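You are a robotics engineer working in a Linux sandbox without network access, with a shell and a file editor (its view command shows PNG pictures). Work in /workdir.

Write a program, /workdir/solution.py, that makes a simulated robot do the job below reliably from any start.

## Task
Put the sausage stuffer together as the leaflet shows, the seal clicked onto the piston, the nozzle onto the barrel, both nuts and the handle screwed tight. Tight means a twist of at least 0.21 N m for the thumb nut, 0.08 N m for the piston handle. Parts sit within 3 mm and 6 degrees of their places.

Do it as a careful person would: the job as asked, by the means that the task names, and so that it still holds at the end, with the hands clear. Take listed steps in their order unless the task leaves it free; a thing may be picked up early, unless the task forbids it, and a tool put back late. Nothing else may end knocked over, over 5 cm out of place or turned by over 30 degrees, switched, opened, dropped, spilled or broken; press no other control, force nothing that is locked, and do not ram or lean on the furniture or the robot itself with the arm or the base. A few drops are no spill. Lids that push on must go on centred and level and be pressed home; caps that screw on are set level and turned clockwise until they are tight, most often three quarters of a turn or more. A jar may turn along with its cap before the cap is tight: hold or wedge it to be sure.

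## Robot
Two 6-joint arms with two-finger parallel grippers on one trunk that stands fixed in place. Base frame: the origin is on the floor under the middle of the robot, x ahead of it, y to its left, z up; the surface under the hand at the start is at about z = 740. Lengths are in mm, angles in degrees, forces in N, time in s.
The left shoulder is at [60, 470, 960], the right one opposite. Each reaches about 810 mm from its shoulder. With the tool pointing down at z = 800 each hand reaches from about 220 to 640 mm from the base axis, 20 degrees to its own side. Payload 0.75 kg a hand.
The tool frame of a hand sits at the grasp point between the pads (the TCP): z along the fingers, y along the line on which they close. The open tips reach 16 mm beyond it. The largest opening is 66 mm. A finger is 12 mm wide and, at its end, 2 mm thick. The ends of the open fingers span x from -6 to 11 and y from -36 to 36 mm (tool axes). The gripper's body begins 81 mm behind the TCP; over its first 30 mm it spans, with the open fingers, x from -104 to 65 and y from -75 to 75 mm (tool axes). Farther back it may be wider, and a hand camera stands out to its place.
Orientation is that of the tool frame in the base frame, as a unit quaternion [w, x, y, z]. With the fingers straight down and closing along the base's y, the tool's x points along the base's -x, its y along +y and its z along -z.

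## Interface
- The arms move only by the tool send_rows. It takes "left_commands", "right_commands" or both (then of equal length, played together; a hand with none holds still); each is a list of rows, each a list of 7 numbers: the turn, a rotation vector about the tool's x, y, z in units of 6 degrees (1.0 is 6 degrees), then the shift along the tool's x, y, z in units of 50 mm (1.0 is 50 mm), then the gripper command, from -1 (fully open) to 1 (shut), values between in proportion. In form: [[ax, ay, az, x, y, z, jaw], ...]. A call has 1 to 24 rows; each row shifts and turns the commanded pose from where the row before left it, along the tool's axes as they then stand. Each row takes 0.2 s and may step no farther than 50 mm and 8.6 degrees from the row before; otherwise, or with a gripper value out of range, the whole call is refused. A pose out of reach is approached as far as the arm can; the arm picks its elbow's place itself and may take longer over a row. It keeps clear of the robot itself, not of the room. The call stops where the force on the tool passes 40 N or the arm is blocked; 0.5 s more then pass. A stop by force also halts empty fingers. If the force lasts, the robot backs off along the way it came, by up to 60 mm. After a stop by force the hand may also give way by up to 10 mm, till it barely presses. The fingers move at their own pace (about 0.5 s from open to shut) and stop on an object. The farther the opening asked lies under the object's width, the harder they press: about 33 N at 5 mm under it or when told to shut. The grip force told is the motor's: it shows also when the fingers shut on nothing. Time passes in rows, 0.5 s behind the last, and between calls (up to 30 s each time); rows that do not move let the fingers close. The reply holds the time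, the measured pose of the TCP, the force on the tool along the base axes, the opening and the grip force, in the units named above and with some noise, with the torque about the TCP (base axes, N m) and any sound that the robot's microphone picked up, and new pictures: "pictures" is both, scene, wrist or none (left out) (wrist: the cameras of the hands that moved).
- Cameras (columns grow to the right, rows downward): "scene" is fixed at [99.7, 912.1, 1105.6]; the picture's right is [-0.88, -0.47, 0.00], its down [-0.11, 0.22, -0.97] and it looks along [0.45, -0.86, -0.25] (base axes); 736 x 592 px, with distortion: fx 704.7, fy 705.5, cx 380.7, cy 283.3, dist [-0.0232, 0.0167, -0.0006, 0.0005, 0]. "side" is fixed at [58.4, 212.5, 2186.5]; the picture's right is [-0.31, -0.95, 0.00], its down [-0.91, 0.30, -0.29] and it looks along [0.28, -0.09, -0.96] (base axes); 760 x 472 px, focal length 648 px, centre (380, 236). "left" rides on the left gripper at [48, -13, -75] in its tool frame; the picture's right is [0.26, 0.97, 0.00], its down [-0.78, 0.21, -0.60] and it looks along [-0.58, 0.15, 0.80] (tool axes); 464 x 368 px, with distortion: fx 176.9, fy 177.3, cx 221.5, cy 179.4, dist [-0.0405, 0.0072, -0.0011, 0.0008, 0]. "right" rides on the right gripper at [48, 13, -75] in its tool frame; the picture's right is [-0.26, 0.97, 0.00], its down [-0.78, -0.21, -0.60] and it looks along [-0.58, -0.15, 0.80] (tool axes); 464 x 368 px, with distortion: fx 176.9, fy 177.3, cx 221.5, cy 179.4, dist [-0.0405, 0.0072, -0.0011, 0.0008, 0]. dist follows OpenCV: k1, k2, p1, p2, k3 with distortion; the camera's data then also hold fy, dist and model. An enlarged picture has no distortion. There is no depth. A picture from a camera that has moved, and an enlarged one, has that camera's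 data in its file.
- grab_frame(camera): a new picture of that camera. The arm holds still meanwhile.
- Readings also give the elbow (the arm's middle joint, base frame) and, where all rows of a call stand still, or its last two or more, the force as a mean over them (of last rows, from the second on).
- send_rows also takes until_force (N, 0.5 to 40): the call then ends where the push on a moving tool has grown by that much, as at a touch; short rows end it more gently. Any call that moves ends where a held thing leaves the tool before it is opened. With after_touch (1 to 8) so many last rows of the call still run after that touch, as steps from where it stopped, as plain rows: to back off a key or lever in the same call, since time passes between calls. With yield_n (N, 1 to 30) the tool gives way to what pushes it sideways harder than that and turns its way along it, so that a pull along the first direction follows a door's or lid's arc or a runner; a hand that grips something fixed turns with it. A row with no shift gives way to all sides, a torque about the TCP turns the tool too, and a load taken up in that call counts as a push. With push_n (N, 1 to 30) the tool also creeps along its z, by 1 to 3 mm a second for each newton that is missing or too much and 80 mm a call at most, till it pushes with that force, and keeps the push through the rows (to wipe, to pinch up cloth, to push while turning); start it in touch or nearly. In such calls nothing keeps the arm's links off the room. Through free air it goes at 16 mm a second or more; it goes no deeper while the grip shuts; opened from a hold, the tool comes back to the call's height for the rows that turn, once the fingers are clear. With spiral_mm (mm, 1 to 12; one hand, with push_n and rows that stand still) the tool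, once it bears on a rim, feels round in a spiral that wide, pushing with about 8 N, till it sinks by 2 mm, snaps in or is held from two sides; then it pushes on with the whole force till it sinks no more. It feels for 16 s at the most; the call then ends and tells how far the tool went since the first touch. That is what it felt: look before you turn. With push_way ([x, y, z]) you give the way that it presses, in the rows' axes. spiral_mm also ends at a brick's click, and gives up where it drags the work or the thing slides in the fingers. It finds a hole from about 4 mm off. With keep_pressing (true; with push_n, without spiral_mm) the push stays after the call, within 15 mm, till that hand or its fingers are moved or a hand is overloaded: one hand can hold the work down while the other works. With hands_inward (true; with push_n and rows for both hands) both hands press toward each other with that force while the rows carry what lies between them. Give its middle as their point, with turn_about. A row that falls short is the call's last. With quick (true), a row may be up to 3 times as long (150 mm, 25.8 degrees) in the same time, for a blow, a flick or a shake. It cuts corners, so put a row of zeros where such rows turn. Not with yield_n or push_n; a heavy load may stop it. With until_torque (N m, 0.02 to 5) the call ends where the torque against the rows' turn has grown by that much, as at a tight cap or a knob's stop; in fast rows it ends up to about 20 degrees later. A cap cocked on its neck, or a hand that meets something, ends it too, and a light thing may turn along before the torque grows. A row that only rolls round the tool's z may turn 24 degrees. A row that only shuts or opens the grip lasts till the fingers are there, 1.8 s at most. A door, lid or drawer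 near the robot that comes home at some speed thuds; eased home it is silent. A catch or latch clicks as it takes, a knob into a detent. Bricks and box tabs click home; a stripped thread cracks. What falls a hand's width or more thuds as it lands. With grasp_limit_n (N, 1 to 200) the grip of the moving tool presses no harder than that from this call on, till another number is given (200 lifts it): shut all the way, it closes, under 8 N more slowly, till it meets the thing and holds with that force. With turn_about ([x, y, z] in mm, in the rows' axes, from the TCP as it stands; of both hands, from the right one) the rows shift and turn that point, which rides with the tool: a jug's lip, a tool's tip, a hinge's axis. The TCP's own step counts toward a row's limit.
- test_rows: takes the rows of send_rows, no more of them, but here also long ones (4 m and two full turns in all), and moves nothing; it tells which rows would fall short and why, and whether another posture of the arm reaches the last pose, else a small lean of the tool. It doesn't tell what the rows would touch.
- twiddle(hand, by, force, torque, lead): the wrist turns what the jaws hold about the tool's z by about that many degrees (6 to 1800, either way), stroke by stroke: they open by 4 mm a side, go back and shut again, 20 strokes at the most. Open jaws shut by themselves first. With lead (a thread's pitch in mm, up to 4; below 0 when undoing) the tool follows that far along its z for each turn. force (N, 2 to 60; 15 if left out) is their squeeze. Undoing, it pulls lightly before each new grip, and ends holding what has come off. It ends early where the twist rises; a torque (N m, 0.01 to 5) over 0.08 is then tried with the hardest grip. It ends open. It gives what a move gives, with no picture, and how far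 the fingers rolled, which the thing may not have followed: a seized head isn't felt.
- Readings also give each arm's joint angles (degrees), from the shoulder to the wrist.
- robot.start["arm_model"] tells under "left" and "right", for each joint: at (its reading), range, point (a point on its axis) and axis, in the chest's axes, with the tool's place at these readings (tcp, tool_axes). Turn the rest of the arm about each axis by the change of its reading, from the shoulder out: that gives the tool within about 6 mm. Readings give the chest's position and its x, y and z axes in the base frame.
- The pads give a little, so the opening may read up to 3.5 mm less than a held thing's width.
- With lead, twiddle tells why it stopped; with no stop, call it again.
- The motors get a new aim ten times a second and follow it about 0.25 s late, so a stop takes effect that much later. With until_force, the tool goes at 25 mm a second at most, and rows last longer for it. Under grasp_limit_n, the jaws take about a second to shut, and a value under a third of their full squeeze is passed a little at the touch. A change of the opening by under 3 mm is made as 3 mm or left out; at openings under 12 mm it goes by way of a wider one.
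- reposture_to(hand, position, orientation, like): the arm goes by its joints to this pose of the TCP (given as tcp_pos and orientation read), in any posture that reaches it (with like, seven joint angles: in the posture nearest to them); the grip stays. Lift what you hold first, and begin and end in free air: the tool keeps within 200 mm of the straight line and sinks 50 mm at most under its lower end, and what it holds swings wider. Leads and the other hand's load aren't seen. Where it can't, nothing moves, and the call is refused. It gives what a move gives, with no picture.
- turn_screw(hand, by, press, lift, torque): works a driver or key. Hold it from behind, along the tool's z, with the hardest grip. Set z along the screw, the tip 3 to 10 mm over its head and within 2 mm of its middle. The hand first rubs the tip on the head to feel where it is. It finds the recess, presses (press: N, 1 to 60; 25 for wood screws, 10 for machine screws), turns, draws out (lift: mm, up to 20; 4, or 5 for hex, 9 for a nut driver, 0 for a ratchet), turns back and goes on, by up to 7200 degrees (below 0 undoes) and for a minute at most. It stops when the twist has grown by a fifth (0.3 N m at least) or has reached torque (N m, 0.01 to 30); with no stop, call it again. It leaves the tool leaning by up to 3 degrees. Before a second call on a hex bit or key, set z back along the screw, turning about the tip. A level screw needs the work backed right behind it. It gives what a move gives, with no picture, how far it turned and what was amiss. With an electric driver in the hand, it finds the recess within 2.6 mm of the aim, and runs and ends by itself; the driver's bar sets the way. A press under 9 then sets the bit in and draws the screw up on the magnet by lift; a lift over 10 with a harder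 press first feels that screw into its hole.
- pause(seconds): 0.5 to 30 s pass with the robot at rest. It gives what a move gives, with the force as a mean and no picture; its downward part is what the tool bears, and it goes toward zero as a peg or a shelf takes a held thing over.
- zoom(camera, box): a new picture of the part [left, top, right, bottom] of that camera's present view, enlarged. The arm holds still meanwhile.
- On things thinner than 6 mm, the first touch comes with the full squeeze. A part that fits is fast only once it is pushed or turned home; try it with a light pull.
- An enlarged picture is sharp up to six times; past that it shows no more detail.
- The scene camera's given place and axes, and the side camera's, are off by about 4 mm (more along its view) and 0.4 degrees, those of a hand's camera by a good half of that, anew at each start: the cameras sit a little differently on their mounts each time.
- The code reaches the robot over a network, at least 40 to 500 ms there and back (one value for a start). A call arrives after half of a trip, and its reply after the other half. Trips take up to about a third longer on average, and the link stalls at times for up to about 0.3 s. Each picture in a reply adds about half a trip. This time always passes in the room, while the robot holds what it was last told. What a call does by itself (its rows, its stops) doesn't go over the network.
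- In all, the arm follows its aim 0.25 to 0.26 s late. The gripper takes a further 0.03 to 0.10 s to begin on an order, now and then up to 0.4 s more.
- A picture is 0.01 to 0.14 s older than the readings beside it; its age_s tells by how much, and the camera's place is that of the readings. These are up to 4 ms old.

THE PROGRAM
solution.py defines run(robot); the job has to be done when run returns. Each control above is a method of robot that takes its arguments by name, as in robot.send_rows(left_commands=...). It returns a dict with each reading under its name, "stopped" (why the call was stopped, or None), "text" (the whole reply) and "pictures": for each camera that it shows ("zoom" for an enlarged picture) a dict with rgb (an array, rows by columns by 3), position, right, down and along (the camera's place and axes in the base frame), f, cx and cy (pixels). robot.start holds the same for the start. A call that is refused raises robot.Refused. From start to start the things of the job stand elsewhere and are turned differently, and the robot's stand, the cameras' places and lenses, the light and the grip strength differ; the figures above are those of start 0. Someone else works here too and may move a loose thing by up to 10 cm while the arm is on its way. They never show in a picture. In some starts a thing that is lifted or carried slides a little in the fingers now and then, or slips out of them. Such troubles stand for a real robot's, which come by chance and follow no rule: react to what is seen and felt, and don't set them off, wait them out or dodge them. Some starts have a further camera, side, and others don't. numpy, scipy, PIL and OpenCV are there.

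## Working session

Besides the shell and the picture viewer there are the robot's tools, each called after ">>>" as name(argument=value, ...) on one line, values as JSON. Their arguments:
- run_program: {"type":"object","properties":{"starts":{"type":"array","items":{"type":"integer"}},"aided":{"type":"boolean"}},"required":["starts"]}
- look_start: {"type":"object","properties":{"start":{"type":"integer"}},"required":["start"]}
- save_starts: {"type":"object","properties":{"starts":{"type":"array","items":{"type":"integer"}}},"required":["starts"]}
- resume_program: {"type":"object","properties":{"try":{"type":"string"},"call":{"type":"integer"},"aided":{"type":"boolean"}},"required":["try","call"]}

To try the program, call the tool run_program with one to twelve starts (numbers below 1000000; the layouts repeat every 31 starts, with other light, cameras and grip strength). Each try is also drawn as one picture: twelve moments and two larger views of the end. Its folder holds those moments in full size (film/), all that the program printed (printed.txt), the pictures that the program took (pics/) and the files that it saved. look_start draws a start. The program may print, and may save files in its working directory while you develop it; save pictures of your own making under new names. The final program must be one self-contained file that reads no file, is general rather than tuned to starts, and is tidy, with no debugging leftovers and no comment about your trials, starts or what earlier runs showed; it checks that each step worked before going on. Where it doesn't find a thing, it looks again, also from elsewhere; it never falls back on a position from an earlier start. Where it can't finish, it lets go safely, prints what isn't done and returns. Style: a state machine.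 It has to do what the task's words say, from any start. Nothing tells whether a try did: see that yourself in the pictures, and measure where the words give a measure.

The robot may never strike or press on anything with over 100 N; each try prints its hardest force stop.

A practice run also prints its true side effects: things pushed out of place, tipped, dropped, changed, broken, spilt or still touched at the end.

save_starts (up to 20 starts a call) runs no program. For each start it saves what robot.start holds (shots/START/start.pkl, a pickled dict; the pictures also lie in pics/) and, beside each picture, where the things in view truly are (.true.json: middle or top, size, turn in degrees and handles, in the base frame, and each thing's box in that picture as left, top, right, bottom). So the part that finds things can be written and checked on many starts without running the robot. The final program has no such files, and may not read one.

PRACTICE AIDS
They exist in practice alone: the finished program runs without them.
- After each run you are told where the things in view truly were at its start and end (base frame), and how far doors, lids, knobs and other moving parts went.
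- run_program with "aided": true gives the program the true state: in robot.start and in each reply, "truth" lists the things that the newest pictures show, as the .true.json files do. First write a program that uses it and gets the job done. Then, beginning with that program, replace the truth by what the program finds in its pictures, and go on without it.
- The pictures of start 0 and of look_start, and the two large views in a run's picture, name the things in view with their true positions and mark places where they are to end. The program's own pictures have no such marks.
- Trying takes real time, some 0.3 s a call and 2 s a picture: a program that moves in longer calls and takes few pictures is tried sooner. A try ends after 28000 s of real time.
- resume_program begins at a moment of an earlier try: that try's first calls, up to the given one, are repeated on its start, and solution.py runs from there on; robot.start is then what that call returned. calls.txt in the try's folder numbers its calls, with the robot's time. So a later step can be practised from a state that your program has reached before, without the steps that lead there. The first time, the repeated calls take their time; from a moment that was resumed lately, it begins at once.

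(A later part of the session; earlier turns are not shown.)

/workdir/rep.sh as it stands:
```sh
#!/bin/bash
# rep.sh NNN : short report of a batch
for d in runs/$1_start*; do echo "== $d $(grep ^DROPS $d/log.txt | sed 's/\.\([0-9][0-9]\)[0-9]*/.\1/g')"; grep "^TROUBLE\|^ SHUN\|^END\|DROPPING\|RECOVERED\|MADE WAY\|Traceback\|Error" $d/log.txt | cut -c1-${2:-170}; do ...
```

>>> run_program(starts=[10,11,12,13,15,20,21,23,26,27,29,30])

```text
start 10: the program ran to its end; ended at 380 s after 243 calls; force stops 0; side effects: none; picture: runs/041_start10/film.png
truly, at the start (base frame, mm): stuffer base middle [379.0, 87.0, 826.0], turned 14.0 degrees; stuffer barrel middle [491.0, 458.0, 799.0], turned -91.0 degrees; stuffer piston middle [431.0, -382.0, 836.0], turned -14.0 degrees; guide bridge middle [358.0, -300.0, 751.0], turned -94.0 degrees; sausage nozzle middle [367.0, 325.0, 764.0], turned -91.0 degrees; piston seal middle [460.0, -210.0, 750.0], turned -91.0 degrees; thumb nut middle [379.0, 479.0, 754.0], turned 149.0 degrees; thumb nut middle [293.0, -321.0, 754.0], turned 131.0 degrees; piston handle middle [268.0, -190.0, 759.0], turned -145.0 degrees; parts tray middle [373.0, -301.0, 745.0], turned -94.0 degrees; parts tray middle [426.0, 399.0, 752.0], turned -91.0 degrees; oregano shaker middle [645.0, -201.0, 786.0], turned -90.0 degrees; fennel shaker middle [645.0, -277.0, 786.0], turned -90.0 degrees
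truly, at the end (base frame, mm): stuffer base middle [267.0, 7.0, 826.0], turned 95.0 degrees; stuffer barrel middle [284.0, 9.0, 814.0], turned 96.0 degrees; stuffer piston middle [431.0, -382.0, 836.0], turned -14.0 degrees; guide bridge middle [358.0, -300.0, 751.0], turned -94.0 degrees; sausage nozzle middle [371.0, 18.0, 780.0], turned 96.0 degrees; piston seal middle [431.0, -382.0, 758.0], turned 82.0 degrees; thumb nut middle [379.0, 479.0, 754.0], turned 149.0 degrees; thumb nut middle [294.0, -321.0, 754.0], turned 131.0 degrees; piston handle middle [268.0, -190.0, 759.0], turned -145.0 degrees; parts tray middle [426.0, 399.0, 752.0], turned -91.0 degrees; parts tray middle [373.0, -301.0, 745.0], turned -94.0 degrees; chili shaker middle [645.0, -429.0, 786.0], turned -90.0 degrees; parmesan shaker middle [645.0, -353.0, 786.0], turned -90.0 degrees
SURVEY
BASE
BASE
BASE
BARREL
NOZZLE
SEAL
trouble: the seal is not on the piston
RECOVER
SEAL
trouble: the seal can't be brought to its place
RECOVER
SEAL
trouble: the seal can't be brought to its place
BASE
SEAL
trouble: the seal can't be brought to its place
RECOVER
SEAL
trouble: the seal can't be brought to its place
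BASE
SEAL
trouble: the seal can't be brought to its place
RECOVER
SEAL
trouble: the seal can't be brought to its place
GIVE UP
not done: seal, piston, bridge, first nut, second nut, handle

start 11: the program ran to its end; ended at 1221 s after 859 calls; force stops 0; side effects: none; picture: runs/041_start11/film.png
truly, at the start (base frame, mm): stuffer base middle [391.0, 51.0, 826.0], turned 139.0 degrees; stuffer barrel middle [453.0, 466.0, 799.0], turned -87.0 degrees; stuffer piston middle [474.0, -361.0, 836.0], turned -87.0 degrees; guide bridge middle [375.0, -270.0, 751.0], turned 86.0 degrees; sausage nozzle middle [339.0, 326.0, 764.0], turned -87.0 degrees; piston seal middle [467.0, -241.0, 750.0], turned -87.0 degrees; thumb nut middle [270.0, 406.0, 754.0], turned 91.0 degrees; thumb nut middle [302.0, -346.0, 754.0], turned 26.0 degrees; piston handle middle [243.0, -308.0, 759.0], turned -90.0 degrees; parts tray middle [386.0, -306.0, 745.0], turned -87.0 degrees; oregano shaker middle [645.0, -201.0, 786.0], turned -90.0 degrees; fennel shaker middle [645.0, -277.0, 786.0], turned -90.0 degrees; parts tray middle [393.0, 403.0, 752.0], turned -87.0 degrees; parmesan shaker middle [645.0, -353.0, 786.0], turned -90.0 degrees; parts tray middle [645.0, -315.0, 745.0], turned -90.0 degrees; checked napkin middle [711.0, 1.0, 764.0], its own corners [[616.0, -13.0, 741.0], [667.0, 84.0, 740.0], [750.0, 71.0, 741.0], [738.0, -130.0, 743.0]], 24% lying open
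truly, at the end (base frame, mm): stuffer base middle [329.0, 10.0, 826.0], turned 94.0 degrees; stuffer barrel middle [346.0, 11.0, 814.0], turned 93.0 degrees; stuffer piston middle [329.0, 9.0, 855.0], turned -77.0 degrees; guide bridge middle [329.0, 10.0, 897.0], turned 94.0 degrees; sausage nozzle middle [434.0, 15.0, 781.0], turned 93.0 degrees; piston seal middle [329.0, 9.0, 777.0], turned 118.0 degrees; thumb nut middle [324.0, 85.0, 914.0], turned 170.0 degrees; thumb nut middle [334.0, -65.0, 914.0], turned 109.0 degrees; piston handle middle [329.0, 9.0, 953.0], turned -66.0 degrees; parts tray middle [393.0, 403.0, 752.0], turned -87.0 degrees; parts tray middle [384.0, -306.0, 745.0], turned -87.0 degrees; chili shaker middle [645.0, -429.0, 786.0], turned -90.0 degrees; parmesan shaker middle [645.0, -353.0, 786.0], turned -90.0 degrees; leaflet middle [690.0, 407.0, 873.0], turned -95.0 degrees
SURVEY
BASE
BASE
BARREL
NOZZLE
trouble: the nozzle was let fall
RECOVER
NOZZLE
SEAL
trouble: the seal and the piston can't be seen together
RECOVER
SEAL
trouble: the right arm can't reach
RECOVER
SEAL
trouble: the seal and the piston can't be seen together
RECOVER
SEAL
PISTON
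BRIDGE
trouble: the bridge was let fall
RECOVER
BRIDGE
NUT
NUT
HANDLE
CHECK
the stuffer is together

start 12: the program ran to its end; ended at 1375 s after 831 calls; force stops 0; side effects: none; picture: runs/041_start12/film.png
truly, at the start (base frame, mm): stuffer base middle [420.0, 57.0, 826.0], turned 170.0 degrees; stuffer barrel middle [460.0, 447.0, 799.0], turned -99.0 degrees; stuffer piston middle [463.0, -317.0, 836.0], turned -176.0 degrees; guide bridge middle [384.0, -274.0, 751.0], turned -90.0 degrees; sausage nozzle middle [320.0, 332.0, 764.0], turned -99.0 degrees; piston seal middle [469.0, -196.0, 750.0], turned 65.0 degrees; thumb nut middle [254.0, 475.0, 754.0], turned 9.0 degrees; thumb nut middle [326.0, -182.0, 754.0], turned -1.0 degrees; piston handle middle [284.0, -267.0, 759.0], turned 93.0 degrees; parts tray middle [399.0, -274.0, 745.0], turned -90.0 degrees; parts tray middle [389.0, 398.0, 752.0], turned -99.0 degrees; oregano shaker middle [645.0, -201.0, 786.0], turned -90.0 degrees; fennel shaker middle [645.0, -277.0, 786.0], turned -90.0 degrees; leaflet middle [721.0, 356.0, 873.0], turned -86.0 degrees; parmesan shaker middle [645.0, -353.0, 786.0], turned -90.0 degrees; parts tray middle [645.0, -315.0, 745.0], turned -90.0 degrees
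truly, at the end (base frame, mm): stuffer base middle [333.0, -19.0, 826.0], turned -145.0 degrees; stuffer barrel middle [324.0, -5.0, 814.0], turned -146.0 degrees; stuffer piston middle [333.0, -20.0, 855.0], turned -117.0 degrees; guide bridge middle [334.0, -19.0, 897.0], turned -145.0 degrees; sausage nozzle middle [275.0, 69.0, 781.0], turned -146.0 degrees; piston seal middle [334.0, -20.0, 777.0], turned 37.0 degrees; thumb nut middle [395.0, 24.0, 914.0], turned 67.0 degrees; thumb nut middle [272.0, -62.0, 914.0], turned 111.0 degrees; piston handle middle [333.0, -20.0, 953.0], turned 113.0 degrees; parts tray middle [389.0, 398.0, 752.0], turned -99.0 degrees; parts tray middle [399.0, -274.0, 745.0], turned -90.0 degrees; chili shaker middle [645.0, -429.0, 786.0], turned -90.0 degrees; parmesan shaker middle [645.0, -353.0, 786.0], turned -90.0 degrees
SURVEY
BASE
BASE
BARREL
NOZZLE
SEAL
trouble: the seal slipped out of the right hand
RECOVER
SEAL
trouble: the seal was let fall
RECOVER
SEAL
trouble: the seal is not where it was
RECOVER
SEAL
PISTON
BRIDGE
trouble: the bridge was let fall
RECOVER
BRIDGE
NUT
NUT
HANDLE
CHECK
the stuffer is together

start 13: the program ran to its end; ended at 1397 s after 810 calls; force stops 0; side effects: sp handle on the floor; picture: runs/041_start13/film.png
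truly, at the start (base frame, mm): stuffer base middle [459.0, -98.0, 826.0], turned -92.0 degrees; stuffer barrel middle [510.0, 293.0, 799.0], turned -81.0 degrees; stuffer piston middle [518.0, -435.0, 836.0], turned -116.0 degrees; guide bridge middle [430.0, -412.0, 751.0], turned -90.0 degrees; sausage nozzle middle [410.0, 141.0, 764.0], turned -81.0 degrees; piston seal middle [518.0, -323.0, 750.0], turned 131.0 degrees; thumb nut middle [392.0, 251.0, 754.0], turned -64.0 degrees; thumb nut middle [300.0, -527.0, 754.0], turned -155.0 degrees; piston handle middle [309.0, -251.0, 755.0], turned -35.0 degrees; parts tray middle [445.0, -412.0, 745.0], turned -90.0 degrees; parts tray middle [456.0, 224.0, 752.0], turned -81.0 degrees; oregano shaker middle [695.0, -351.0, 786.0], turned -90.0 degrees; fennel shaker middle [695.0, -427.0, 786.0], turned -90.0 degrees
truly, at the end (base frame, mm): stuffer base middle [407.0, -58.0, 826.0], turned -63.0 degrees; stuffer barrel middle [392.0, -66.0, 814.0], turned -63.0 degrees; stuffer piston middle [407.0, -59.0, 855.0], turned -3.0 degrees; guide bridge middle [407.0, -59.0, 897.0], turned -63.0 degrees; sausage nozzle middle [313.0, -105.0, 780.0], turned -63.0 degrees; piston seal middle [407.0, -59.0, 777.0], turned 46.0 degrees; thumb nut middle [372.0, 8.0, 914.0], turned 34.0 degrees; thumb nut middle [441.0, -125.0, 914.0], turned 112.0 degrees; piston handle middle [301.0, -228.0, 15.0], turned -29.0 degrees; parts tray middle [445.0, -412.0, 745.0], turned -90.0 degrees; parmesan shaker middle [695.0, -503.0, 786.0], turned -90.0 degrees; chili shaker middle [695.0, -579.0, 786.0], turned -90.0 degrees; fennel shaker middle [695.0, -427.0, 786.0], turned -90.0 degrees; oregano shaker middle [695.0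, -351.0, 786.0], turned -90.0 degrees; parts tray middle [695.0, -465.0, 745.0], turned -90.0 degrees; parts tray middle [456.0, 224.0, 752.0], turned -82.0 degrees
SURVEY
BASE
BASE
BARREL
trouble: the barrel was let fall
RECOVER
BASE
BARREL
NOZZLE
SEAL
PISTON
BRIDGE
NUT
NUT
trouble: the second nut slipped out of the right hand
RECOVER
NUT
trouble: the second nut slipped out of the right hand
RECOVER
NUT
HANDLE
trouble: the handle was let fall
RECOVER
trouble: not found: handle
RECOVER
trouble: not found: handle
RECOVER
trouble: not found: handle
RECOVER
not done: handle

start 15: the program ran to its end; ended at 1357 s after 851 calls; force stops 0; side effects: none; picture: runs/041_start15/film.png
truly, at the start (base frame, mm): stuffer base middle [519.0, 16.0, 826.0], turned 97.0 degrees; stuffer barrel middle [516.0, 373.0, 799.0], turned -89.0 degrees; stuffer piston middle [512.0, -404.0, 836.0], turned -86.0 degrees; guide bridge middle [408.0, -351.0, 751.0], turned -86.0 degrees; sausage nozzle middle [397.0, 236.0, 764.0], turned -89.0 degrees; piston seal middle [491.0, -290.0, 750.0], turned 89.0 degrees; thumb nut middle [394.0, 383.0, 754.0], turned -37.0 degrees; thumb nut middle [291.0, -427.0, 754.0], turned 15.0 degrees; piston handle middle [350.0, -330.0, 759.0], turned 92.0 degrees; parts tray middle [454.0, 312.0, 752.0], turned -89.0 degrees; parts tray middle [423.0, -350.0, 745.0], turned -86.0 degrees
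truly, at the end (base frame, mm): stuffer base middle [374.0, -37.0, 826.0], turned 133.0 degrees; stuffer barrel middle [386.0, -25.0, 814.0], turned 132.0 degrees; stuffer piston middle [374.0, -37.0, 855.0], turned 100.0 degrees; guide bridge middle [374.0, -37.0, 897.0], turned 133.0 degrees; sausage nozzle middle [452.0, 33.0, 781.0], turned 132.0 degrees; piston seal middle [374.0, -37.0, 777.0], turned 82.0 degrees; thumb nut middle [322.0, 18.0, 914.0], turned 8.0 degrees; thumb nut middle [425.0, -91.0, 914.0], turned 170.0 degrees; piston handle middle [374.0, -37.0, 953.0], turned -10.0 degrees; parts tray middle [423.0, -350.0, 745.0], turned -86.0 degrees; parts tray middle [454.0, 312.0, 752.0], turned -89.0 degrees
SURVEY
BASE
BASE
BASE
BASE
BARREL
NOZZLE
SEAL
PISTON
trouble: the piston was let fall
RECOVER
PISTON
BRIDGE
trouble: the bridge was let fall
RECOVER
BRIDGE
NUT
NUT
HANDLE
CHECK
the stuffer is together

start 20: the program ran to its end; ended at 1142 s after 771 calls; force stops 0; side effects: none; picture: runs/041_start20/film.png
truly, at the start (base frame, mm): stuffer base middle [514.0, 10.0, 826.0], turned -110.0 degrees; stuffer barrel middle [470.0, 455.0, 799.0], turned -104.0 degrees; stuffer piston middle [482.0, -349.0, 836.0], turned 59.0 degrees; guide bridge middle [397.0, -277.0, 751.0], turned -89.0 degrees; sausage nozzle middle [320.0, 353.0, 764.0], turned -104.0 degrees; piston seal middle [481.0, -200.0, 750.0], turned -55.0 degrees; thumb nut middle [462.0, 354.0, 754.0], turned -165.0 degrees; thumb nut middle [343.0, -103.0, 750.0], turned -140.0 degrees; piston handle middle [318.0, -345.0, 759.0], turned -120.0 degrees; parts tray middle [394.0, 411.0, 752.0], turned -104.0 degrees; parts tray middle [412.0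, -276.0, 745.0], turned -89.0 degrees
truly, at the end (base frame, mm): stuffer base middle [322.0, 0.0, 826.0], turned -142.0 degrees; stuffer barrel middle [312.0, 13.0, 814.0], turned -143.0 degrees; stuffer piston middle [322.0, -1.0, 855.0], turned -153.0 degrees; guide bridge middle [322.0, -1.0, 897.0], turned -142.0 degrees; sausage nozzle middle [259.0, 84.0, 781.0], turned -143.0 degrees; piston seal middle [322.0, -1.0, 777.0], turned -115.0 degrees; thumb nut middle [381.0, 46.0, 914.0], turned 73.0 degrees; thumb nut middle [264.0, -47.0, 914.0], turned 54.0 degrees; piston handle middle [322.0, -1.0, 953.0], turned 77.0 degrees; parts tray middle [394.0, 412.0, 752.0], turned -104.0 degrees; parts tray middle [412.0, -276.0, 745.0], turned -89.0 degrees; chili shaker middle [645.0, -429.0, 786.0], turned -90.0 degrees; parmesan shaker middle [645.0, -353.0, 786.0], turned -90.0 degrees
SURVEY
BASE
BASE
BASE
BASE
BARREL
NOZZLE
SEAL
PISTON
BRIDGE
NUT
trouble: the first nut was let fall
RECOVER
NUT
NUT
trouble: the second nut was let fall
RECOVER
NUT
HANDLE
CHECK
the stuffer is together

start 21: the program ran to its end; ended at 1074 s after 762 calls; force stops 0; side effects: none; picture: runs/041_start21/film.png
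truly, at the start (base frame, mm): stuffer base middle [399.0, -129.0, 826.0], turned 160.0 degrees; stuffer barrel middle [421.0, 277.0, 799.0], turned -93.0 degrees; stuffer piston middle [422.0, -494.0, 836.0], turned 24.0 degrees; guide bridge middle [329.0, -450.0, 751.0], turned -93.0 degrees; sausage nozzle middle [293.0, 148.0, 764.0], turned -93.0 degrees; piston seal middle [417.0, -370.0, 750.0], turned 57.0 degrees; thumb nut middle [285.0, 337.0, 754.0], turned 44.0 degrees; thumb nut middle [244.0, -489.0, 754.0], turned -177.0 degrees; piston handle middle [271.0, -385.0, 759.0], turned -90.0 degrees; parts tray middle [371.0, -430.0, 745.0], turned -90.0 degrees; fennel shaker middle [595.0, -427.0, 786.0], turned -90.0 degrees; oregano shaker middle [595.0, -351.0, 786.0], turned -90.0 degrees; parts tray middle [355.0, 220.0, 752.0], turned -93.0 degrees; parmesan shaker middle [595.0, -503.0, 786.0], turned -90.0 degrees; parts tray middle [595.0, -465.0, 745.0], turned -90.0 degrees; chili shaker middle [595.0, -579.0, 786.0], turned -90.0 degrees
truly, at the end (base frame, mm): stuffer base middle [315.0, -41.0, 826.0], turned 134.0 degrees; stuffer barrel middle [327.0, -30.0, 814.0], turned 133.0 degrees; stuffer piston middle [314.0, -41.0, 855.0], turned 170.0 degrees; guide bridge middle [315.0, -41.0, 897.0], turned -45.0 degrees; sausage nozzle middle [391.0, 31.0, 781.0], turned 133.0 degrees; piston seal middle [314.0, -41.0, 777.0], turned 39.0 degrees; thumb nut middle [263.0, 12.0, 914.0], turned 166.0 degrees; thumb nut middle [367.0, -95.0, 914.0], turned -10.0 degrees; piston handle middle [314.0, -41.0, 953.0], turned -100.0 degrees; parts tray middle [372.0, -430.0, 745.0], turned -90.0 degrees; parts tray middle [355.0, 220.0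, 752.0], turned -93.0 degrees; fennel shaker middle [595.0, -427.0, 786.0], turned -90.0 degrees; oregano shaker middle [595.0, -351.0, 786.0], turned -90.0 degrees; parmesan shaker middle [595.0, -503.0, 786.0], turned -90.0 degrees; chili shaker middle [595.0, -579.0, 786.0], turned -90.0 degrees; parts tray middle [595.0, -465.0, 745.0], turned -90.0 degrees
SURVEY
BASE
BASE
BARREL
NOZZLE
SEAL
PISTON
BRIDGE
trouble: the bridge was let fall
RECOVER
BRIDGE
NUT
NUT
HANDLE
trouble: the handle was let fall
RECOVER
HANDLE
CHECK
the stuffer is together

start 23: the program ran to its end; ended at 1261 s after 876 calls; force stops 0; side effects: none; picture: runs/041_start23/film.png
truly, at the start (base frame, mm): stuffer base middle [438.0, 17.0, 826.0], turned 137.0 degrees; stuffer barrel middle [516.0, 376.0, 799.0], turned -102.0 degrees; stuffer piston middle [524.0, -344.0, 836.0], turned -88.0 degrees; guide bridge middle [433.0, -324.0, 751.0], turned -102.0 degrees; sausage nozzle middle [369.0, 270.0, 764.0], turned -102.0 degrees; piston seal middle [519.0, -224.0, 750.0], turned -88.0 degrees; thumb nut middle [307.0, 397.0, 754.0], turned 144.0 degrees; thumb nut middle [313.0, -330.0, 754.0], turned -3.0 degrees; piston handle middle [302.0, -183.0, 759.0], turned 127.0 degrees; parts tray middle [442.0, 331.0, 752.0], turned -102.0 degrees; parts tray middle [436.0, -288.0, 745.0], turned -88.0 degrees; oregano shaker middle [695.0, -251.0, 786.0], turned -90.0 degrees
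truly, at the end (base frame, mm): stuffer base middle [373.0, -46.0, 826.0], turned 157.0 degrees; stuffer barrel middle [380.0, -31.0, 814.0], turned 156.0 degrees; stuffer piston middle [373.0, -46.0, 855.0], turned 137.0 degrees; guide bridge middle [373.0, -46.0, 897.0], turned 157.0 degrees; sausage nozzle middle [417.0, 49.0, 781.0], turned 156.0 degrees; piston seal middle [373.0, -46.0, 777.0], turned 118.0 degrees; thumb nut middle [304.0, -17.0, 914.0], turned 52.0 degrees; thumb nut middle [442.0, -76.0, 914.0], turned 152.0 degrees; piston handle middle [373.0, -46.0, 953.0], turned 67.0 degrees; parts tray middle [436.0, -288.0, 745.0], turned -88.0 degrees; parts tray middle [442.0, 330.0, 752.0], turned -102.0 degrees
SURVEY
BASE
BASE
BASE
BARREL
trouble: the barrel was let fall
RECOVER
trouble: not found: barrel
RECOVER
BASE
BARREL
NOZZLE
SEAL
PISTON
BRIDGE
trouble: the bridge was let fall
RECOVER
BRIDGE
NUT
NUT
HANDLE
CHECK
the stuffer is together

start 26: the program ran to its end; ended at 1218 s after 841 calls; force stops 0; side effects: none; picture: runs/041_start26/film.png
truly, at the start (base frame, mm): stuffer base middle [460.0, -103.0, 826.0], turned -53.0 degrees; stuffer barrel middle [452.0, 299.0, 799.0], turned -86.0 degrees; stuffer piston middle [459.0, -469.0, 836.0], turned 6.0 degrees; guide bridge middle [371.0, -440.0, 751.0], turned -94.0 degrees; sausage nozzle middle [340.0, 156.0, 764.0], turned -86.0 degrees; piston seal middle [466.0, -364.0, 750.0], turned 130.0 degrees; thumb nut middle [366.0, 216.0, 754.0], turned -17.0 degrees; thumb nut middle [301.0, -229.0, 750.0], turned 52.0 degrees; piston handle middle [315.0, -423.0, 759.0], turned 92.0 degrees; parts tray middle [393.0, 235.0, 752.0], turned -86.0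 degrees; parts tray middle [386.0, -441.0, 745.0], turned -94.0 degrees; oregano shaker middle [645.0, -351.0, 786.0], turned -90.0 degrees; fennel shaker middle [645.0, -427.0, 786.0], turned -90.0 degrees; parmesan shaker middle [645.0, -503.0, 786.0], turned -90.0 degrees; parts tray middle [645.0, -465.0, 745.0], turned -90.0 degrees; chili shaker middle [645.0, -579.0, 786.0], turned -90.0 degrees
truly, at the end (base frame, mm): stuffer base middle [383.0, -52.0, 826.0], turned -63.0 degrees; stuffer barrel middle [368.0, -59.0, 814.0], turned -64.0 degrees; stuffer piston middle [383.0, -52.0, 855.0], turned -106.0 degrees; guide bridge middle [383.0, -51.0, 897.0], turned 116.0 degrees; sausage nozzle middle [288.0, -97.0, 781.0], turned -64.0 degrees; piston seal middle [383.0, -52.0, 777.0], turned 57.0 degrees; thumb nut middle [349.0, 15.0, 914.0], turned 110.0 degrees; thumb nut middle [417.0, -119.0, 914.0], turned -148.0 degrees; piston handle middle [383.0, -52.0, 953.0], turned -76.0 degrees; parts tray middle [386.0, -441.0, 745.0], turned -94.0 degrees; parts tray middle [393.0, 235.0, 752.0], turned -86.0 degrees; fennel shaker middle [645.0, -427.0, 786.0], turned -90.0 degrees; parmesan shaker middle [645.0, -503.0, 786.0], turned -90.0 degrees; oregano shaker middle [645.0, -351.0, 786.0], turned -90.0 degrees
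SURVEY
BASE
BASE
BASE
BASE
BARREL
NOZZLE
SEAL
trouble: the seal was let fall
RECOVER
SEAL
PISTON
BRIDGE
trouble: the bridge was let fall
RECOVER
BRIDGE
NUT
NUT
HANDLE
CHECK
the stuffer is together

start 27: the program ran to its end; ended at 1181 s after 841 calls; force stops 0; side effects: none; picture: runs/041_start27/film.png
truly, at the start (base frame, mm): stuffer base middle [396.0, -147.0, 826.0], turned -33.0 degrees; stuffer barrel middle [412.0, 224.0, 799.0], turned -92.0 degrees; stuffer piston middle [429.0, -534.0, 836.0], turned 170.0 degrees; guide bridge middle [317.0, -448.0, 751.0], turned -85.0 degrees; sausage nozzle middle [287.0, 93.0, 764.0], turned -92.0 degrees; piston seal middle [395.0, -356.0, 750.0], turned 165.0 degrees; thumb nut middle [266.0, 224.0, 754.0], turned -177.0 degrees; thumb nut middle [271.0, -566.0, 754.0], turned -69.0 degrees; piston handle middle [262.0, -417.0, 759.0], turned -86.0 degrees; parts tray middle [347.0, 166.0, 752.0], turned -92.0 degrees; parts tray middle [332.0, -447.0, 745.0], turned -85.0 degrees; leaflet middle [701.0, 142.0, 873.0], turned -91.0 degrees; checked napkin middle [661.0, -199.0, 764.0], its own corners [[566.0, -213.0, 741.0], [617.0, -116.0, 740.0], [700.0, -129.0, 741.0], [688.0, -330.0, 743.0]], 24% lying open; oregano shaker middle [595.0, -401.0, 786.0], turned -90.0 degrees; fennel shaker middle [595.0, -477.0, 786.0], turned -90.0 degrees
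truly, at the end (base frame, mm): stuffer base middle [305.0, -80.0, 826.0], turned -22.0 degrees; stuffer barrel middle [299.0, -95.0, 814.0], turned -23.0 degrees; stuffer piston middle [305.0, -80.0, 855.0], turned -121.0 degrees; guide bridge middle [305.0, -80.0, 897.0], turned -22.0 degrees; sausage nozzle middle [264.0, -177.0, 781.0], turned -23.0 degrees; piston seal middle [305.0, -80.0, 777.0], turned -139.0 degrees; thumb nut middle [236.0, -52.0, 914.0], turned -76.0 degrees; thumb nut middle [375.0, -108.0, 914.0], turned 170.0 degrees; piston handle middle [305.0, -80.0, 953.0], turned -10.0 degrees; parts tray middle [332.0, -447.0, 745.0], turned -85.0 degrees; oregano shaker middle [595.0, -401.0, 786.0], turned -90.0 degrees; fennel shaker middle [595.0, -477.0, 786.0], turned -90.0 degrees; parmesan shaker middle [595.0, -553.0, 786.0], turned -90.0 degrees; parts tray middle [347.0, 165.0, 752.0], turned -91.0 degrees; parts tray middle [595.0, -515.0, 745.0], turned -90.0 degrees
SURVEY
BASE
BASE
BARREL
NOZZLE
SEAL
trouble: the seal was let fall
RECOVER
SEAL
planning again: the seal can't be taken as planned
PISTON
BRIDGE
NUT
NUT
trouble: the second nut was let fall
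RECOVER
NUT
HANDLE
CHECK
the stuffer is together

start 29: the program ran to its end; ended at 982 s after 687 calls; force stops 0; side effects: sp barrel on the floor; picture: runs/041_start29/film.png
truly, at the start (base frame, mm): stuffer base middle [510.0, -179.0, 826.0], turned 101.0 degrees; stuffer barrel middle [558.0, 172.0, 799.0], turned -90.0 degrees; stuffer piston middle [587.0, -505.0, 836.0], turned 8.0 degrees; guide bridge middle [484.0, -496.0, 751.0], turned -82.0 degrees; sausage nozzle middle [437.0, 37.0, 764.0], turned -90.0 degrees; piston seal middle [550.0, -415.0, 750.0], turned 103.0 degrees; thumb nut middle [384.0, 264.0, 751.0], turned -89.0 degrees; thumb nut middle [377.0, -484.0, 754.0], turned 83.0 degrees; piston handle middle [324.0, -344.0, 755.0], turned -78.0 degrees; parts tray middle [495.0, 112.0, 752.0], turned -90.0 degrees; parts tray middle [498.0, -493.0, 745.0], turned -82.0 degrees
truly, at the end (base frame, mm): stuffer base middle [432.0, -152.0, 826.0], turned 175.0 degrees; stuffer barrel middle [-93.0, 909.0, 33.0], turned -116.0 degrees; stuffer piston middle [587.0, -505.0, 836.0], turned 8.0 degrees; guide bridge middle [484.0, -496.0, 751.0], turned -82.0 degrees; sausage nozzle middle [437.0, 38.0, 764.0], turned -90.0 degrees; piston seal middle [550.0, -415.0, 750.0], turned 103.0 degrees; thumb nut middle [384.0, 264.0, 751.0], turned -88.0 degrees; thumb nut middle [377.0, -484.0, 754.0], turned 83.0 degrees; piston handle middle [324.0, -344.0, 755.0], turned -78.0 degrees; parts tray middle [498.0, -493.0, 745.0], turned -82.0 degrees
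SURVEY
BASE
BASE
BASE
BASE
BARREL
trouble: the barrel could not be fetched
RECOVER
BASE
BARREL
trouble: the barrel could not be fetched
RECOVER
BASE
BARREL
trouble: the barrel could not be fetched
RECOVER
BASE
BARREL
trouble: the barrel slipped out of the left hand
RECOVER
trouble: not found: barrel
RECOVER
trouble: not found: barrel
RECOVER
trouble: not found: barrel
RECOVER
not done: barrel, nozzle, seal, piston, bridge, first nut, second nut, handle

start 30: the program ran to its end; ended at 932 s after 507 calls; force stops 0; side effects: none; picture: runs/041_start30/film.png
truly, at the start (base frame, mm): stuffer base middle [441.0, 105.0, 826.0], turned 2.0 degrees; stuffer barrel middle [463.0, 575.0, 799.0], turned -82.0 degrees; stuffer piston middle [450.0, -257.0, 836.0], turned -22.0 degrees; guide bridge middle [323.0, -195.0, 751.0], turned -101.0 degrees; sausage nozzle middle [361.0, 425.0, 764.0], turned -82.0 degrees; piston seal middle [485.0, -150.0, 750.0], turned -96.0 degrees; thumb nut middle [540.0, 500.0, 754.0], turned 144.0 degrees; thumb nut middle [406.0, -77.0, 754.0], turned 169.0 degrees; piston handle middle [246.0, -243.0, 759.0], turned -113.0 degrees; parts tray middle [395.0, -201.0, 745.0], turned -96.0 degrees; oregano shaker middle [645.0, -101.0, 786.0], turned -90.0 degrees; fennel shaker middle [645.0, -177.0, 786.0], turned -90.0 degrees; parts tray middle [408.0, 507.0, 752.0], turned -82.0 degrees; parmesan shaker middle [645.0, -253.0, 786.0], turned -90.0 degrees; parts tray middle [645.0, -215.0, 745.0], turned -90.0 degrees
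truly, at the end (base frame, mm): stuffer base middle [334.0, 92.0, 826.0], turned 31.0 degrees; stuffer barrel middle [415.0, 318.0, 778.0], turned 169.0 degrees; stuffer piston middle [450.0, -257.0, 836.0], turned -22.0 degrees; guide bridge middle [323.0, -195.0, 751.0], turned -101.0 degrees; sausage nozzle middle [361.0, 425.0, 764.0], turned -82.0 degrees; piston seal middle [485.0, -150.0, 750.0], turned -96.0 degrees; thumb nut middle [540.0, 501.0, 754.0], turned 144.0 degrees; thumb nut middle [406.0, -77.0, 754.0], turned 169.0 degrees; piston handle middle [246.0, -243.0, 759.0], turned -113.0 degrees; parts tray middle [408.0, 507.0, 752.0], turned -82.0 degrees; leaflet middle [756.0, 445.0, 873.0], turned -99.0 degrees; checked napkin middle [711.0, 101.0, 764.0], its own corners [[616.0, 87.0, 741.0], [667.0, 184.0, 740.0], [750.0, 171.0, 741.0], [738.0, -30.0, 743.0]], 24% lying open; parts tray middle [395.0, -201.0, 745.0], turned -96.0 degrees; chili shaker middle [645.0, -329.0, 786.0], turned -90.0 degrees
SURVEY
BASE
BASE
BASE
BASE
BASE
BARREL
trouble: the barrel was let fall
RECOVER
trouble: not found: barrel
RECOVER
trouble: not found: barrel
RECOVER
trouble: not found: barrel
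RECOVER
trouble: not found: barrel
RECOVER
trouble: not found: barrel
RECOVER
BASE
BARREL
trouble: the barrel is not where it was
RECOVER
not done: barrel, nozzle, seal, piston, bridge, first nut, second nut, handle
```

```bash
cd /workdir && ./rep.sh 041 200
```

```text
== runs/041_start10 DROPS {'piston': 0.22, 'second nut': 0.68}
TROUBLE SEAL Trouble('the seal is not on the piston') call 206
 RECOVERED SEAL seal(432.4 -383.8 756.2 | yaw 175.2 tilt 9.3)
TROUBLE SEAL OutOfReach("the seal can't be brought to its place") call 216
 RECOVERED SEAL seal(432.6 -383.7 755.7 | yaw 175.2 tilt 9.1)
TROUBLE SEAL OutOfReach("the seal can't be brought to its place") call 225
TROUBLE SEAL OutOfReach("the seal can't be brought to its place") call 225
 RECOVERED SEAL seal(432.7 -383.7 755.3 | yaw 175.2 tilt 9.0)
TROUBLE SEAL OutOfReach("the seal can't be brought to its place") call 234
TROUBLE SEAL OutOfReach("the seal can't be brought to its place") call 234
 RECOVERED SEAL seal(432.8 -383.6 755.0 | yaw 175.1 tilt 8.9)
TROUBLE SEAL OutOfReach("the seal can't be brought to its place") call 243
END done ['barrel', 'nozzle'] clock 377 real 823
== runs/041_start11 DROPS {'nozzle': 0.77, 'bridge': 0.55}
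DROPPING nozzle (467.2 66.4 852.2 | yaw 68.8 tilt 2.8) call 117
TROUBLE NOZZLE Dropped('the nozzle was let fall') call 119
 RECOVERED NOZZLE nozzle(475.4 85.2 757.7 | yaw 68.9 tilt 5.9)
TROUBLE SEAL Trouble("the seal and the piston can't be seen together") call 209
 RECOVERED SEAL seal(307.5 -389.8 1050.0 | yaw -88.7 tilt 45.3)
TROUBLE SEAL NoWay("the right arm can't reach") call 228
 RECOVERED SEAL seal(307.2 -388.4 1053.3 | yaw -88.2 tilt 45.4)
TROUBLE SEAL Trouble("the seal and the piston can't be seen together") call 269
 RECOVERED SEAL seal(308.0 -387.6 1052.5 | yaw -88.5 tilt 42.9)
DROPPING bridge (406.0 -107.5 898.3 | yaw 2.6 tilt 1.7) call 379
TROUBLE BRIDGE Dropped('the bridge was let fall') call 381
 RECOVERED BRIDGE bridge(420.8 -105.5 740.0 | yaw -7.7 tilt 0.1)
  MADE WAY right go > fit_screw > start_thread > claim
  MADE WAY left go > fit_screw > start_thread > claim
END done ['barrel', 'bridge', 'first nut', 'handle', 'nozzle', 'piston', 'seal', 'second nut'] clock 1221 real 2852
== runs/041_start12 DROPS {'bridge': 0.18, 'seal': 0.60}
TROUBLE SEAL Dropped('the seal slipped out of the right hand') call 136
 RECOVERED SEAL seal(464.2 -198.5 744.0 | yaw -1.1 tilt 0.1)
DROPPING seal (422.3 -258.3 964.5 | yaw -85.9 tilt 43.5) call 165
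TROUBLE SEAL Dropped('the seal was let fall') call 167
 RECOVERED SEAL seal(368.4 219.8 740.0 | yaw 0.7 tilt 0.2)
TROUBLE SEAL Trouble('the seal is not where it was') call 227
 RECOVERED SEAL seal(485.8 -35.9 740.0 | yaw -1.6 tilt 0.0)
DROPPING bridge (395.3 -215.4 825.1 | yaw -11.8 tilt 0.9) call 367
TROUBLE BRIDGE Dropped('the bridge was let fall') call 369
 RECOVERED BRIDGE bridge(398.0 -216.9 743.9 | yaw -13.7 tilt 0.0)
  MADE WAY right go > fit_screw > start_thread > claim
  MADE WAY left go > fit_screw > start_thread > claim
  MADE WAY left go > fit_screw > start_thread > claim
END done ['barrel', 'bridge', 'first nut', 'handle', 'nozzle', 'piston', 'seal', 'second nut'] clock 1375 real 2929
== runs/041_start13 DROPS {'handle': 0.77, 'barrel': 0.20}
DROPPING barrel (533.8 189.0 798.4 | yaw -167.4 tilt 0.9) call 66
TROUBLE BARREL Dropped('the barrel was let fall') call 68
 RECOVERED BASE barrel(543.5 198.5 744.0 | yaw -165.3 tilt 0.2)
  MADE WAY right go > fit_screw > start_thread > claim
TROUBLE NUT Dropped('the second nut slipped out of the right hand') call 465
 RECOVERED NUT second nut(366.0 -505.5 744.0 | yaw 24.9 tilt 0.0)
TROUBLE NUT Dropped('the second nut slipped out of the right hand') call 487
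 RECOVERED NUT second nut(462.7 -406.6 744.0 | yaw 10.1 tilt 0.0)
DROPPING handle (385.2 -101.6 975.9 | yaw -29.8 tilt 0.7) call 618
TROUBLE HANDLE Dropped('the handle was let fall') call 620
TROUBLE RECOVER Trouble('not found: handle') call 685
TROUBLE RECOVER Trouble('not found: handle') call 748
TROUBLE RECOVER Trouble('not found: handle') call 810
END done ['barrel', 'bridge', 'first nut', 'nozzle', 'piston', 'seal', 'second nut'] clock 1395 real 2819
== runs/041_start15 DROPS {'piston': 0.43, 'bridge': 0.63}
DROPPING piston (485.0 -214.9 897.5 | yaw 20.5 tilt 0.6) call 260
TROUBLE PISTON Dropped('the piston was let fall') call 262
 RECOVERED PISTON piston(487.1 -219.5 746.7 | yaw 16.7 tilt 7.6)
DROPPING bridge (420.2 -154.2 997.1 | yaw 30.5 tilt 1.2) call 335
TROUBLE BRIDGE Dropped('the bridge was let fall') call 337
 RECOVERED BRIDGE bridge(413.3 -167.5 740.0 | yaw 39.7 tilt 0.1)
  MADE WAY right go > fit_screw > start_thread > claim
  MADE WAY left go > fit_screw > start_thread > claim
END done ['barrel', 'bridge', 'first nut', 'handle', 'nozzle', 'piston', 'seal', 'second nut'] clock 1357 real 2886
== runs/041_start20 DROPS {'second nut': 0.44, 'first nut': 0.42}
DROPPING first nut (492.4 217.5 858.6 | yaw 39.7 tilt 1.2) call 343
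TROUBLE NUT Dropped('the first nut was let fall') call 345
 RECOVERED NUT first nut(492.6 218.5 740.0 | yaw -19.7 tilt 0.0)
  MADE WAY right go > fit_screw > start_thread > claim
DROPPING second nut (397.6 -200.5 776.3 | yaw 29.2 tilt 0.2) call 487
TROUBLE NUT Dropped('the second nut was let fall') call 489
 RECOVERED NUT second nut(397.3 -201.2 744.0 | yaw 29.4 tilt 0.0)
  MADE WAY left go > fit_screw > start_thread > claim
END done ['barrel', 'bridge', 'first nut', 'handle', 'nozzle', 'piston', 'seal', 'second nut'] clock 1142 real 2627
== runs/041_start21 DROPS {'bridge': 0.70, 'handle': 0.31}
DROPPING bridge (404.5 -161.3 958.3 | yaw 27.4 tilt 1.6) call 243
TROUBLE BRIDGE Dropped('the bridge was let fall') call 245
 RECOVERED BRIDGE bridge(478.5 -52.6 740.0 | yaw 36.3 tilt 0.0)
  MADE WAY right go > fit_screw > start_thread > claim
DROPPING handle (350.5 -292.0 841.5 | yaw 121.1 tilt 1.9) call 560
TROUBLE HANDLE Dropped('the handle was let fall') call 562
 RECOVERED HANDLE handle(359.5 -267.0 752.1 | yaw 101.7 tilt 84.6)
END done ['barrel', 'bridge', 'first nut', 'handle', 'nozzle', 'piston', 'seal', 'second nut'] clock 1074 real 2479
== runs/041_start23 DROPS {'bridge': 0.17, 'barrel': 0.28}
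DROPPING barrel (391.3 367.7 1024.8 | yaw 173.9 tilt 12.1) call 87
TROUBLE BARREL Dropped('the barrel was let fall') call 89
TROUBLE RECOVER Trouble('not found: barrel') call 154
 RECOVERED BASE barrel(413.6 347.6 744.0 | yaw 169.9 tilt 0.1)
DROPPING bridge (424.4 -232.1 853.0 | yaw -28.3 tilt 1.1) call 421
TROUBLE BRIDGE Dropped('the bridge was let fall') call 423
 RECOVERED BRIDGE bridge(424.5 -233.3 744.0 | yaw 151.4 tilt 0.0)
  MADE WAY right go > fit_screw > start_thread > claim
  MADE WAY left go > fit_screw > start_thread > claim
END done ['barrel', 'bridge', 'first nut', 'handle', 'nozzle', 'piston', 'seal', 'second nut'] clock 1261 real 2768
== runs/041_start26 DROPS {'seal': 0.68, 'bridge': 0.29}
DROPPING seal (484.9 -437.0 1035.5 | yaw 2.4 tilt 0.2) call 185
TROUBLE SEAL Dropped('the seal was let fall') call 187
 RECOVERED SEAL seal(523.9 -380.0 745.5 | yaw 0.0 tilt 5.8)
DROPPING bridge (441.6 -341.9 871.3 | yaw 4.5 tilt 1.1) call 319
TROUBLE BRIDGE Dropped('the bridge was let fall') call 321
 RECOVERED BRIDGE bridge(441.6 -345.6 744.0 | yaw 4.9 tilt 0.1)
  MADE WAY right go > fit_screw > start_thread > claim
  MADE WAY left go > fit_screw > start_thread > claim
END done ['barrel', 'bridge', 'first nut', 'handle', 'nozzle', 'piston', 'seal', 'second nut'] clock 1218 real 2840
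== runs/041_start27 DROPS {'second nut': 0.56, 'seal': 0.74}
DROPPING seal (421.2 -483.7 1026.1 | yaw -161.9 tilt 0.9) call 156
TROUBLE SEAL Dropped('the seal was let fall') call 158
 RECOVERED SEAL seal(421.2 -484.8 750.3 | yaw 0.6 tilt 7.6)
 SHUN the seal can't be taken as planned [] bring > fetch > take > reach_for call 174
DROPPING second nut (469.3 -365.2 903.1 | yaw 163.0 tilt 4.1) call 475
TROUBLE NUT Dropped('the second nut was let fall') call 477
 RECOVERED NUT second nut(469.7 -364.6 744.0 | yaw -16.9 tilt 0.0)
  MADE WAY left go > fit_screw > start_thread > claim
END done ['barrel', 'bridge', 'first nut', 'handle', 'nozzle', 'piston', 'seal', 'second nut'] clock 1181 real 2735
== runs/041_start29 DROPS {'bridge': 0.74, 'first nut': 0.33}
TROUBLE BARREL Trouble('the barrel could not be fetched') call 187
 RECOVERED BASE barrel(593.5 178.2 744.0 | yaw 176.6 tilt 0.2); first nut(385.7 268.7 740.8 | yaw 1.3 tilt 7.8)
TROUBLE BARREL Trouble('the barrel could not be fetched') call 297
 RECOVERED BASE barrel(594.0 180.4 744.0 | yaw 175.1 tilt 0.1); first nut(385.5 268.7 741.0 | yaw 1.3 tilt 7.8)
TROUBLE BARREL Trouble('the barrel could not be fetched') call 411
 RECOVERED BASE barrel(594.9 182.2 744.0 | yaw 177.1 tilt 0.2); first nut(385.3 268.9 741.0 | yaw 1.4 tilt 7.9)
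TROUBLE BARREL Dropped('the barrel slipped out of the left hand') call 489
TROUBLE RECOVER Trouble('not found: barrel') call 557
TROUBLE RECOVER Trouble('not found: barrel') call 623
TROUBLE RECOVER Trouble('not found: barrel') call 687
END done [] clock 980 real 1880
== runs/041_start30 DROPS {'barrel': 0.74, 'first nut': 0.18}
DROPPING barrel (379.9 180.8 955.8 | yaw 0.5 tilt 0.8) call 141
TROUBLE BARREL Dropped('the barrel was let fall') call 143
TROUBLE RECOVER Trouble('not found: barrel') call 209
TROUBLE RECOVER Trouble('not found: barrel') call 271
TROUBLE RECOVER Trouble('not found: barrel') call 335
TROUBLE RECOVER Trouble('not found: barrel') call 399
TROUBLE RECOVER Trouble('not found: barrel') call 462
 RECOVERED BASE barrel(501.0 490.5 781.0 | yaw 34.4 tilt 88.2)
TROUBLE BARREL Trouble('the barrel is not where it was') call 507
END done [] clock 932 real 1782
```

```bash
cd /workdir && awk '/STATE SEAL/{f=1} f' runs/041_start10/log.txt | head -60 | cut -c1-220
```

```text
STATE SEAL clock 223 real 508
 REACH seal right cost 3.1 lean 44 (460.0 -212.8 744.0 | yaw -1.3 tilt 0.2) to (430.3 -384.1 761.0 | yaw -0.1 tilt 0.2) call 137
  pic 110 right f=619: seal 1.03 n560 s1.1 w6 2.1 -0.5 0.3 0.0 -0.1 -0.0
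  pic 111 right f=481: seal 1.01 n502 s0.6 w2 -0.0 -0.3 0.1 -0.0 0.0 -0.0
  pic 112 right f=552: seal 0.98 n619 s0.5 w2 0.2 -0.0 0.2 -0.0 -0.0 0.1
  gripped tool (494.6 -207.2 763.7 | yaw 108.4 tilt 135.6) open 6.5 F [ 1.1 -1.2  4.4] M [0.04 0.02 0.04] call 149
  pic 113 right f=381: seal 0.95 n403 s1.9 w9 -1.3 3.7 1.6 -0.9 2.0 -3.8
  pic 114 right f=383: seal 0.86 n409 s0.3 w4 0.1 -0.1 0.1 -0.4 -0.1 -0.2
  pic 115 right f=1062: piston 0.94 n191 s0.6 w4 0.0 0.4 1.4 0.0 -0.0 0.1
  pic 116 right f=385: seal 0.85 n407 s0.1 w4 -0.0 0.0 0.1 0.1 0.1 -0.0
  pic 117 scene f=3839: piston* 1.25 n249 s2.8 w8 0.5 -0.4 0.1 0.2 0.2 -13.9; seal 0.96 n530 s0.6 w5 -0.5 -1.4 -1.2 0.1 0.2 0.0
  pic 118 right f=318: piston 0.93 n77 s0.2 w1 0.2 -0.1 0.0 -0.0 -0.0 -0.0; seal 0.83 n335 s0.3 w2 0.0 -0.0 0.1 -0.2 -0.1 0.0
  lined up sd[0.5 0.5 0.7 0.4 0.3 0.8] seal h 172.8 (0.1 0.4 172.8 | yaw 0.3 tilt 0.5) F [-0.1  0.1  1.1] open 6.5 call 162
  pic 119 right f=383: seal 0.86 n323 s0.2 w4 0.1 -0.1 0.1 -0.0 0.0 -0.0
  pic 120 right f=341: piston 1.08 n399 s1.4 w4 -0.3 -0.3 -0.5 0.0 -0.2 -0.3; seal 0.88 n289 s0.3 w2 0.0 0.0 0.1 -0.1 -0.0 -0.0
  pic 121 scene f=4056: piston 1.04 n756 s1.5 w2 -2.8 -2.6 2.5 -0.0 0.2 0.0; seal 1.02 n437 s1.4 w2 -1.3 -3.1 -3.0 0.0 0.2 -0.1
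  pic 122 scene f=4059: piston 1.02 n672 s0.8 w1 -1.6 -1.6 1.8 0.0 0.1 0.0; seal 1.05 n434 s1.7 w2 -1.1 -3.4 -2.2 0.1 0.1 0.2
  lined up sd[0.2 0.3 0.3 0.2 0.2 0.6] seal h 5.8 (0.4 0.4 5.8 | yaw -0.2 tilt 0.2) F [-0.8 -0.8  0.3] open 6.5 call 170
  push(0,) seal h 1.1 (0.7 0.6 1.1 | yaw -0.3 tilt 0.2) F [-1.  -0.1  1.8] open 6.5 call 171
  pic 123 right f=480: piston 0.97 n366 s0.6 w6 0.0 0.3 0.2 0.0 -0.1 -0.0; seal 1.01 n320 s2.5 w7 -0.1 0.4 4.0 -7.4 5.9 -0.1
  pic 124 scene f=4361: piston 1.10 n698 s0.7 w2 -1.3 -1.6 1.5 0.0 0.0 0.1; seal 1.05 n565 s1.4 w3 -0.9 -3.0 -2.5 -0.5 0.0 0.1
 SEAL (-0.3 -0.2 14.1 | yaw 159.3 tilt 9.8)
  pic 125 right f=352: piston 0.91 n390 s0.6 w1 -0.0 -0.1 -0.1 0.0 -0.1 -0.0; seal 1.05 n333 s0.7 w1 -0.1 0.3 -0.6 0.1 0.0 0.0
  pic 126 right f=436: piston 1.14 n465 s1.2 w2 0.4 -0.0 -0.2 -0.1 -0.1 -0.0; seal 0.96 n489 s0.9 w1 -0.1 0.1 -0.7 0.0 0.0 0.0
  call 191 send_rows None heard: snap
  pic 127 right f=857: piston 0.88 n404 s0.3 w5 -0.1 -0.5 -0.1 -0.1 -0.0 -0.1; seal REJECT 0.38 n328 s1.5 w4 -0.1 0.2 -1.1 -0.2 -1.3 0.1
  pic 128 right f=905: piston 0.98 n443 s1.0 w4 0.9 0.5 1.1 -0.1 -0.1 0.1; seal REJECT 0.50 n376 s4.4 w8 -4.9 -10.7 -3.8 1.9 -0.2 -0.7
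  pic 129 right f=915: piston* 0.69 n417 s0.9 w2 0.3 0.6 0.5 0.1 -0.1 0.0; seal REJECT 0.43 n303 s5.6 w6 -2.1 -9.3 -7.6 2.0 -1.5 -0.0
  pic 130 right f=687: piston 1.05 n462 s0.6 w3 -0.1 0.4 0.6 -0.0 0.0 0.0; seal REJECT 0.38 n416 s3.4 w8 0.3 -8.1 -2.6 1.7 -0.7 -0.1
  pic 131 right f=687: piston 0.97 n458 s0.5 w2 0.1 0.7 0.3 0.0 -0.0 0.0; seal REJECT 0.51 n395 s4.4 w8 -4.3 -9.0 -4.5 2.2 -0.7 -0.2
TROUBLE SEAL Trouble('the seal is not on the piston') call 206
   at run > go > fit_seal > press_seal > see_seal
SAVED 206 at call 206
STATE RECOVER clock 347 real 743
  pic 132 scene f=2604: base 0.78 n767 s2.9 w1 0.8 1.2 -0.7 0.0 0.1 -0.6
  pic 133 right f=1058: seal* 0.62 n414 s1.9 w4 0.3 -0.6 -5.0 -0.0 -0.6 -0.0
  pic 134 right f=725: piston 0.96 n368 s1.5 w1 -0.1 -0.7 0.9 -0.0 -0.1 -0.1
  pic 135 right f=719: bridge 1.05 n295 s0.6 w2 0.2 0.3 -1.0 0.1 -0.0 0.1
  pic 136 left f=1038: first nut 1.07 n95 s0.3 w4 -0.5 0.3 0.1 0.0 0.0 -0.0
  pic 137 right f=1010: second nut 1.09 n94 s1.0 w1 0.2 -0.1 0.7 0.0 -0.0 0.0
  pic 138 right f=720: handle 0.88 n162 s0.3 w1 0.2 0.2 -0.4 0.0 0.0 0.0
 RECOVERED SEAL seal(432.4 -383.8 756.2 | yaw 175.2 tilt 9.3)
SAVED 216 at call 216
STATE SEAL clock 356 real 766
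TROUBLE SEAL OutOfReach("the seal can't be brought to its place") call 216
   at run > go > fit_seal > bring > fetch
SAVED 216 at call 216
STATE RECOVER clock 356 real 766
  pic 139 scene f=2604: base 0.78 n772 s1.4 w1 0.4 0.7 -0.5 -0.0 0.1 -0.1
  pic 140 right f=1058: seal* 0.60 n396 s1.3 w1 -0.9 -0.1 -3.2 0.0 -0.3 -0.0
  pic 141 right f=725: piston 0.96 n377 s0.6 w1 -0.4 -0.0 0.9 0.0 -0.0 -0.1
  pic 142 right f=712: bridge 1.06 n293 s0.6 w1 0.2 0.2 -0.9 0.1 -0.0 0.0
  pic 143 left f=1038: first nut 1.06 n95 s0.2 w1 -0.1 -0.0 0.3 -0.0 0.0 -0.0
  pic 144 right f=1027: second nut 1.05 n96 s0.8 w1 -0.2 -0.1 0.3 -0.0 -0.0 0.0
  pic 145 right f=720: handle 0.91 n162 s0.4 w1 0.2 0.3 -0.5 0.0 0.0 0.0
 RECOVERED SEAL seal(432.6 -383.7 755.7 | yaw 175.2 tilt 9.1)
SAVED 225 at call 225
STATE SEAL clock 362 real 784
TROUBLE SEAL OutOfReach("the seal can't be brought to its place") call 225
   at run > go > fit_seal > bring > fetch
```

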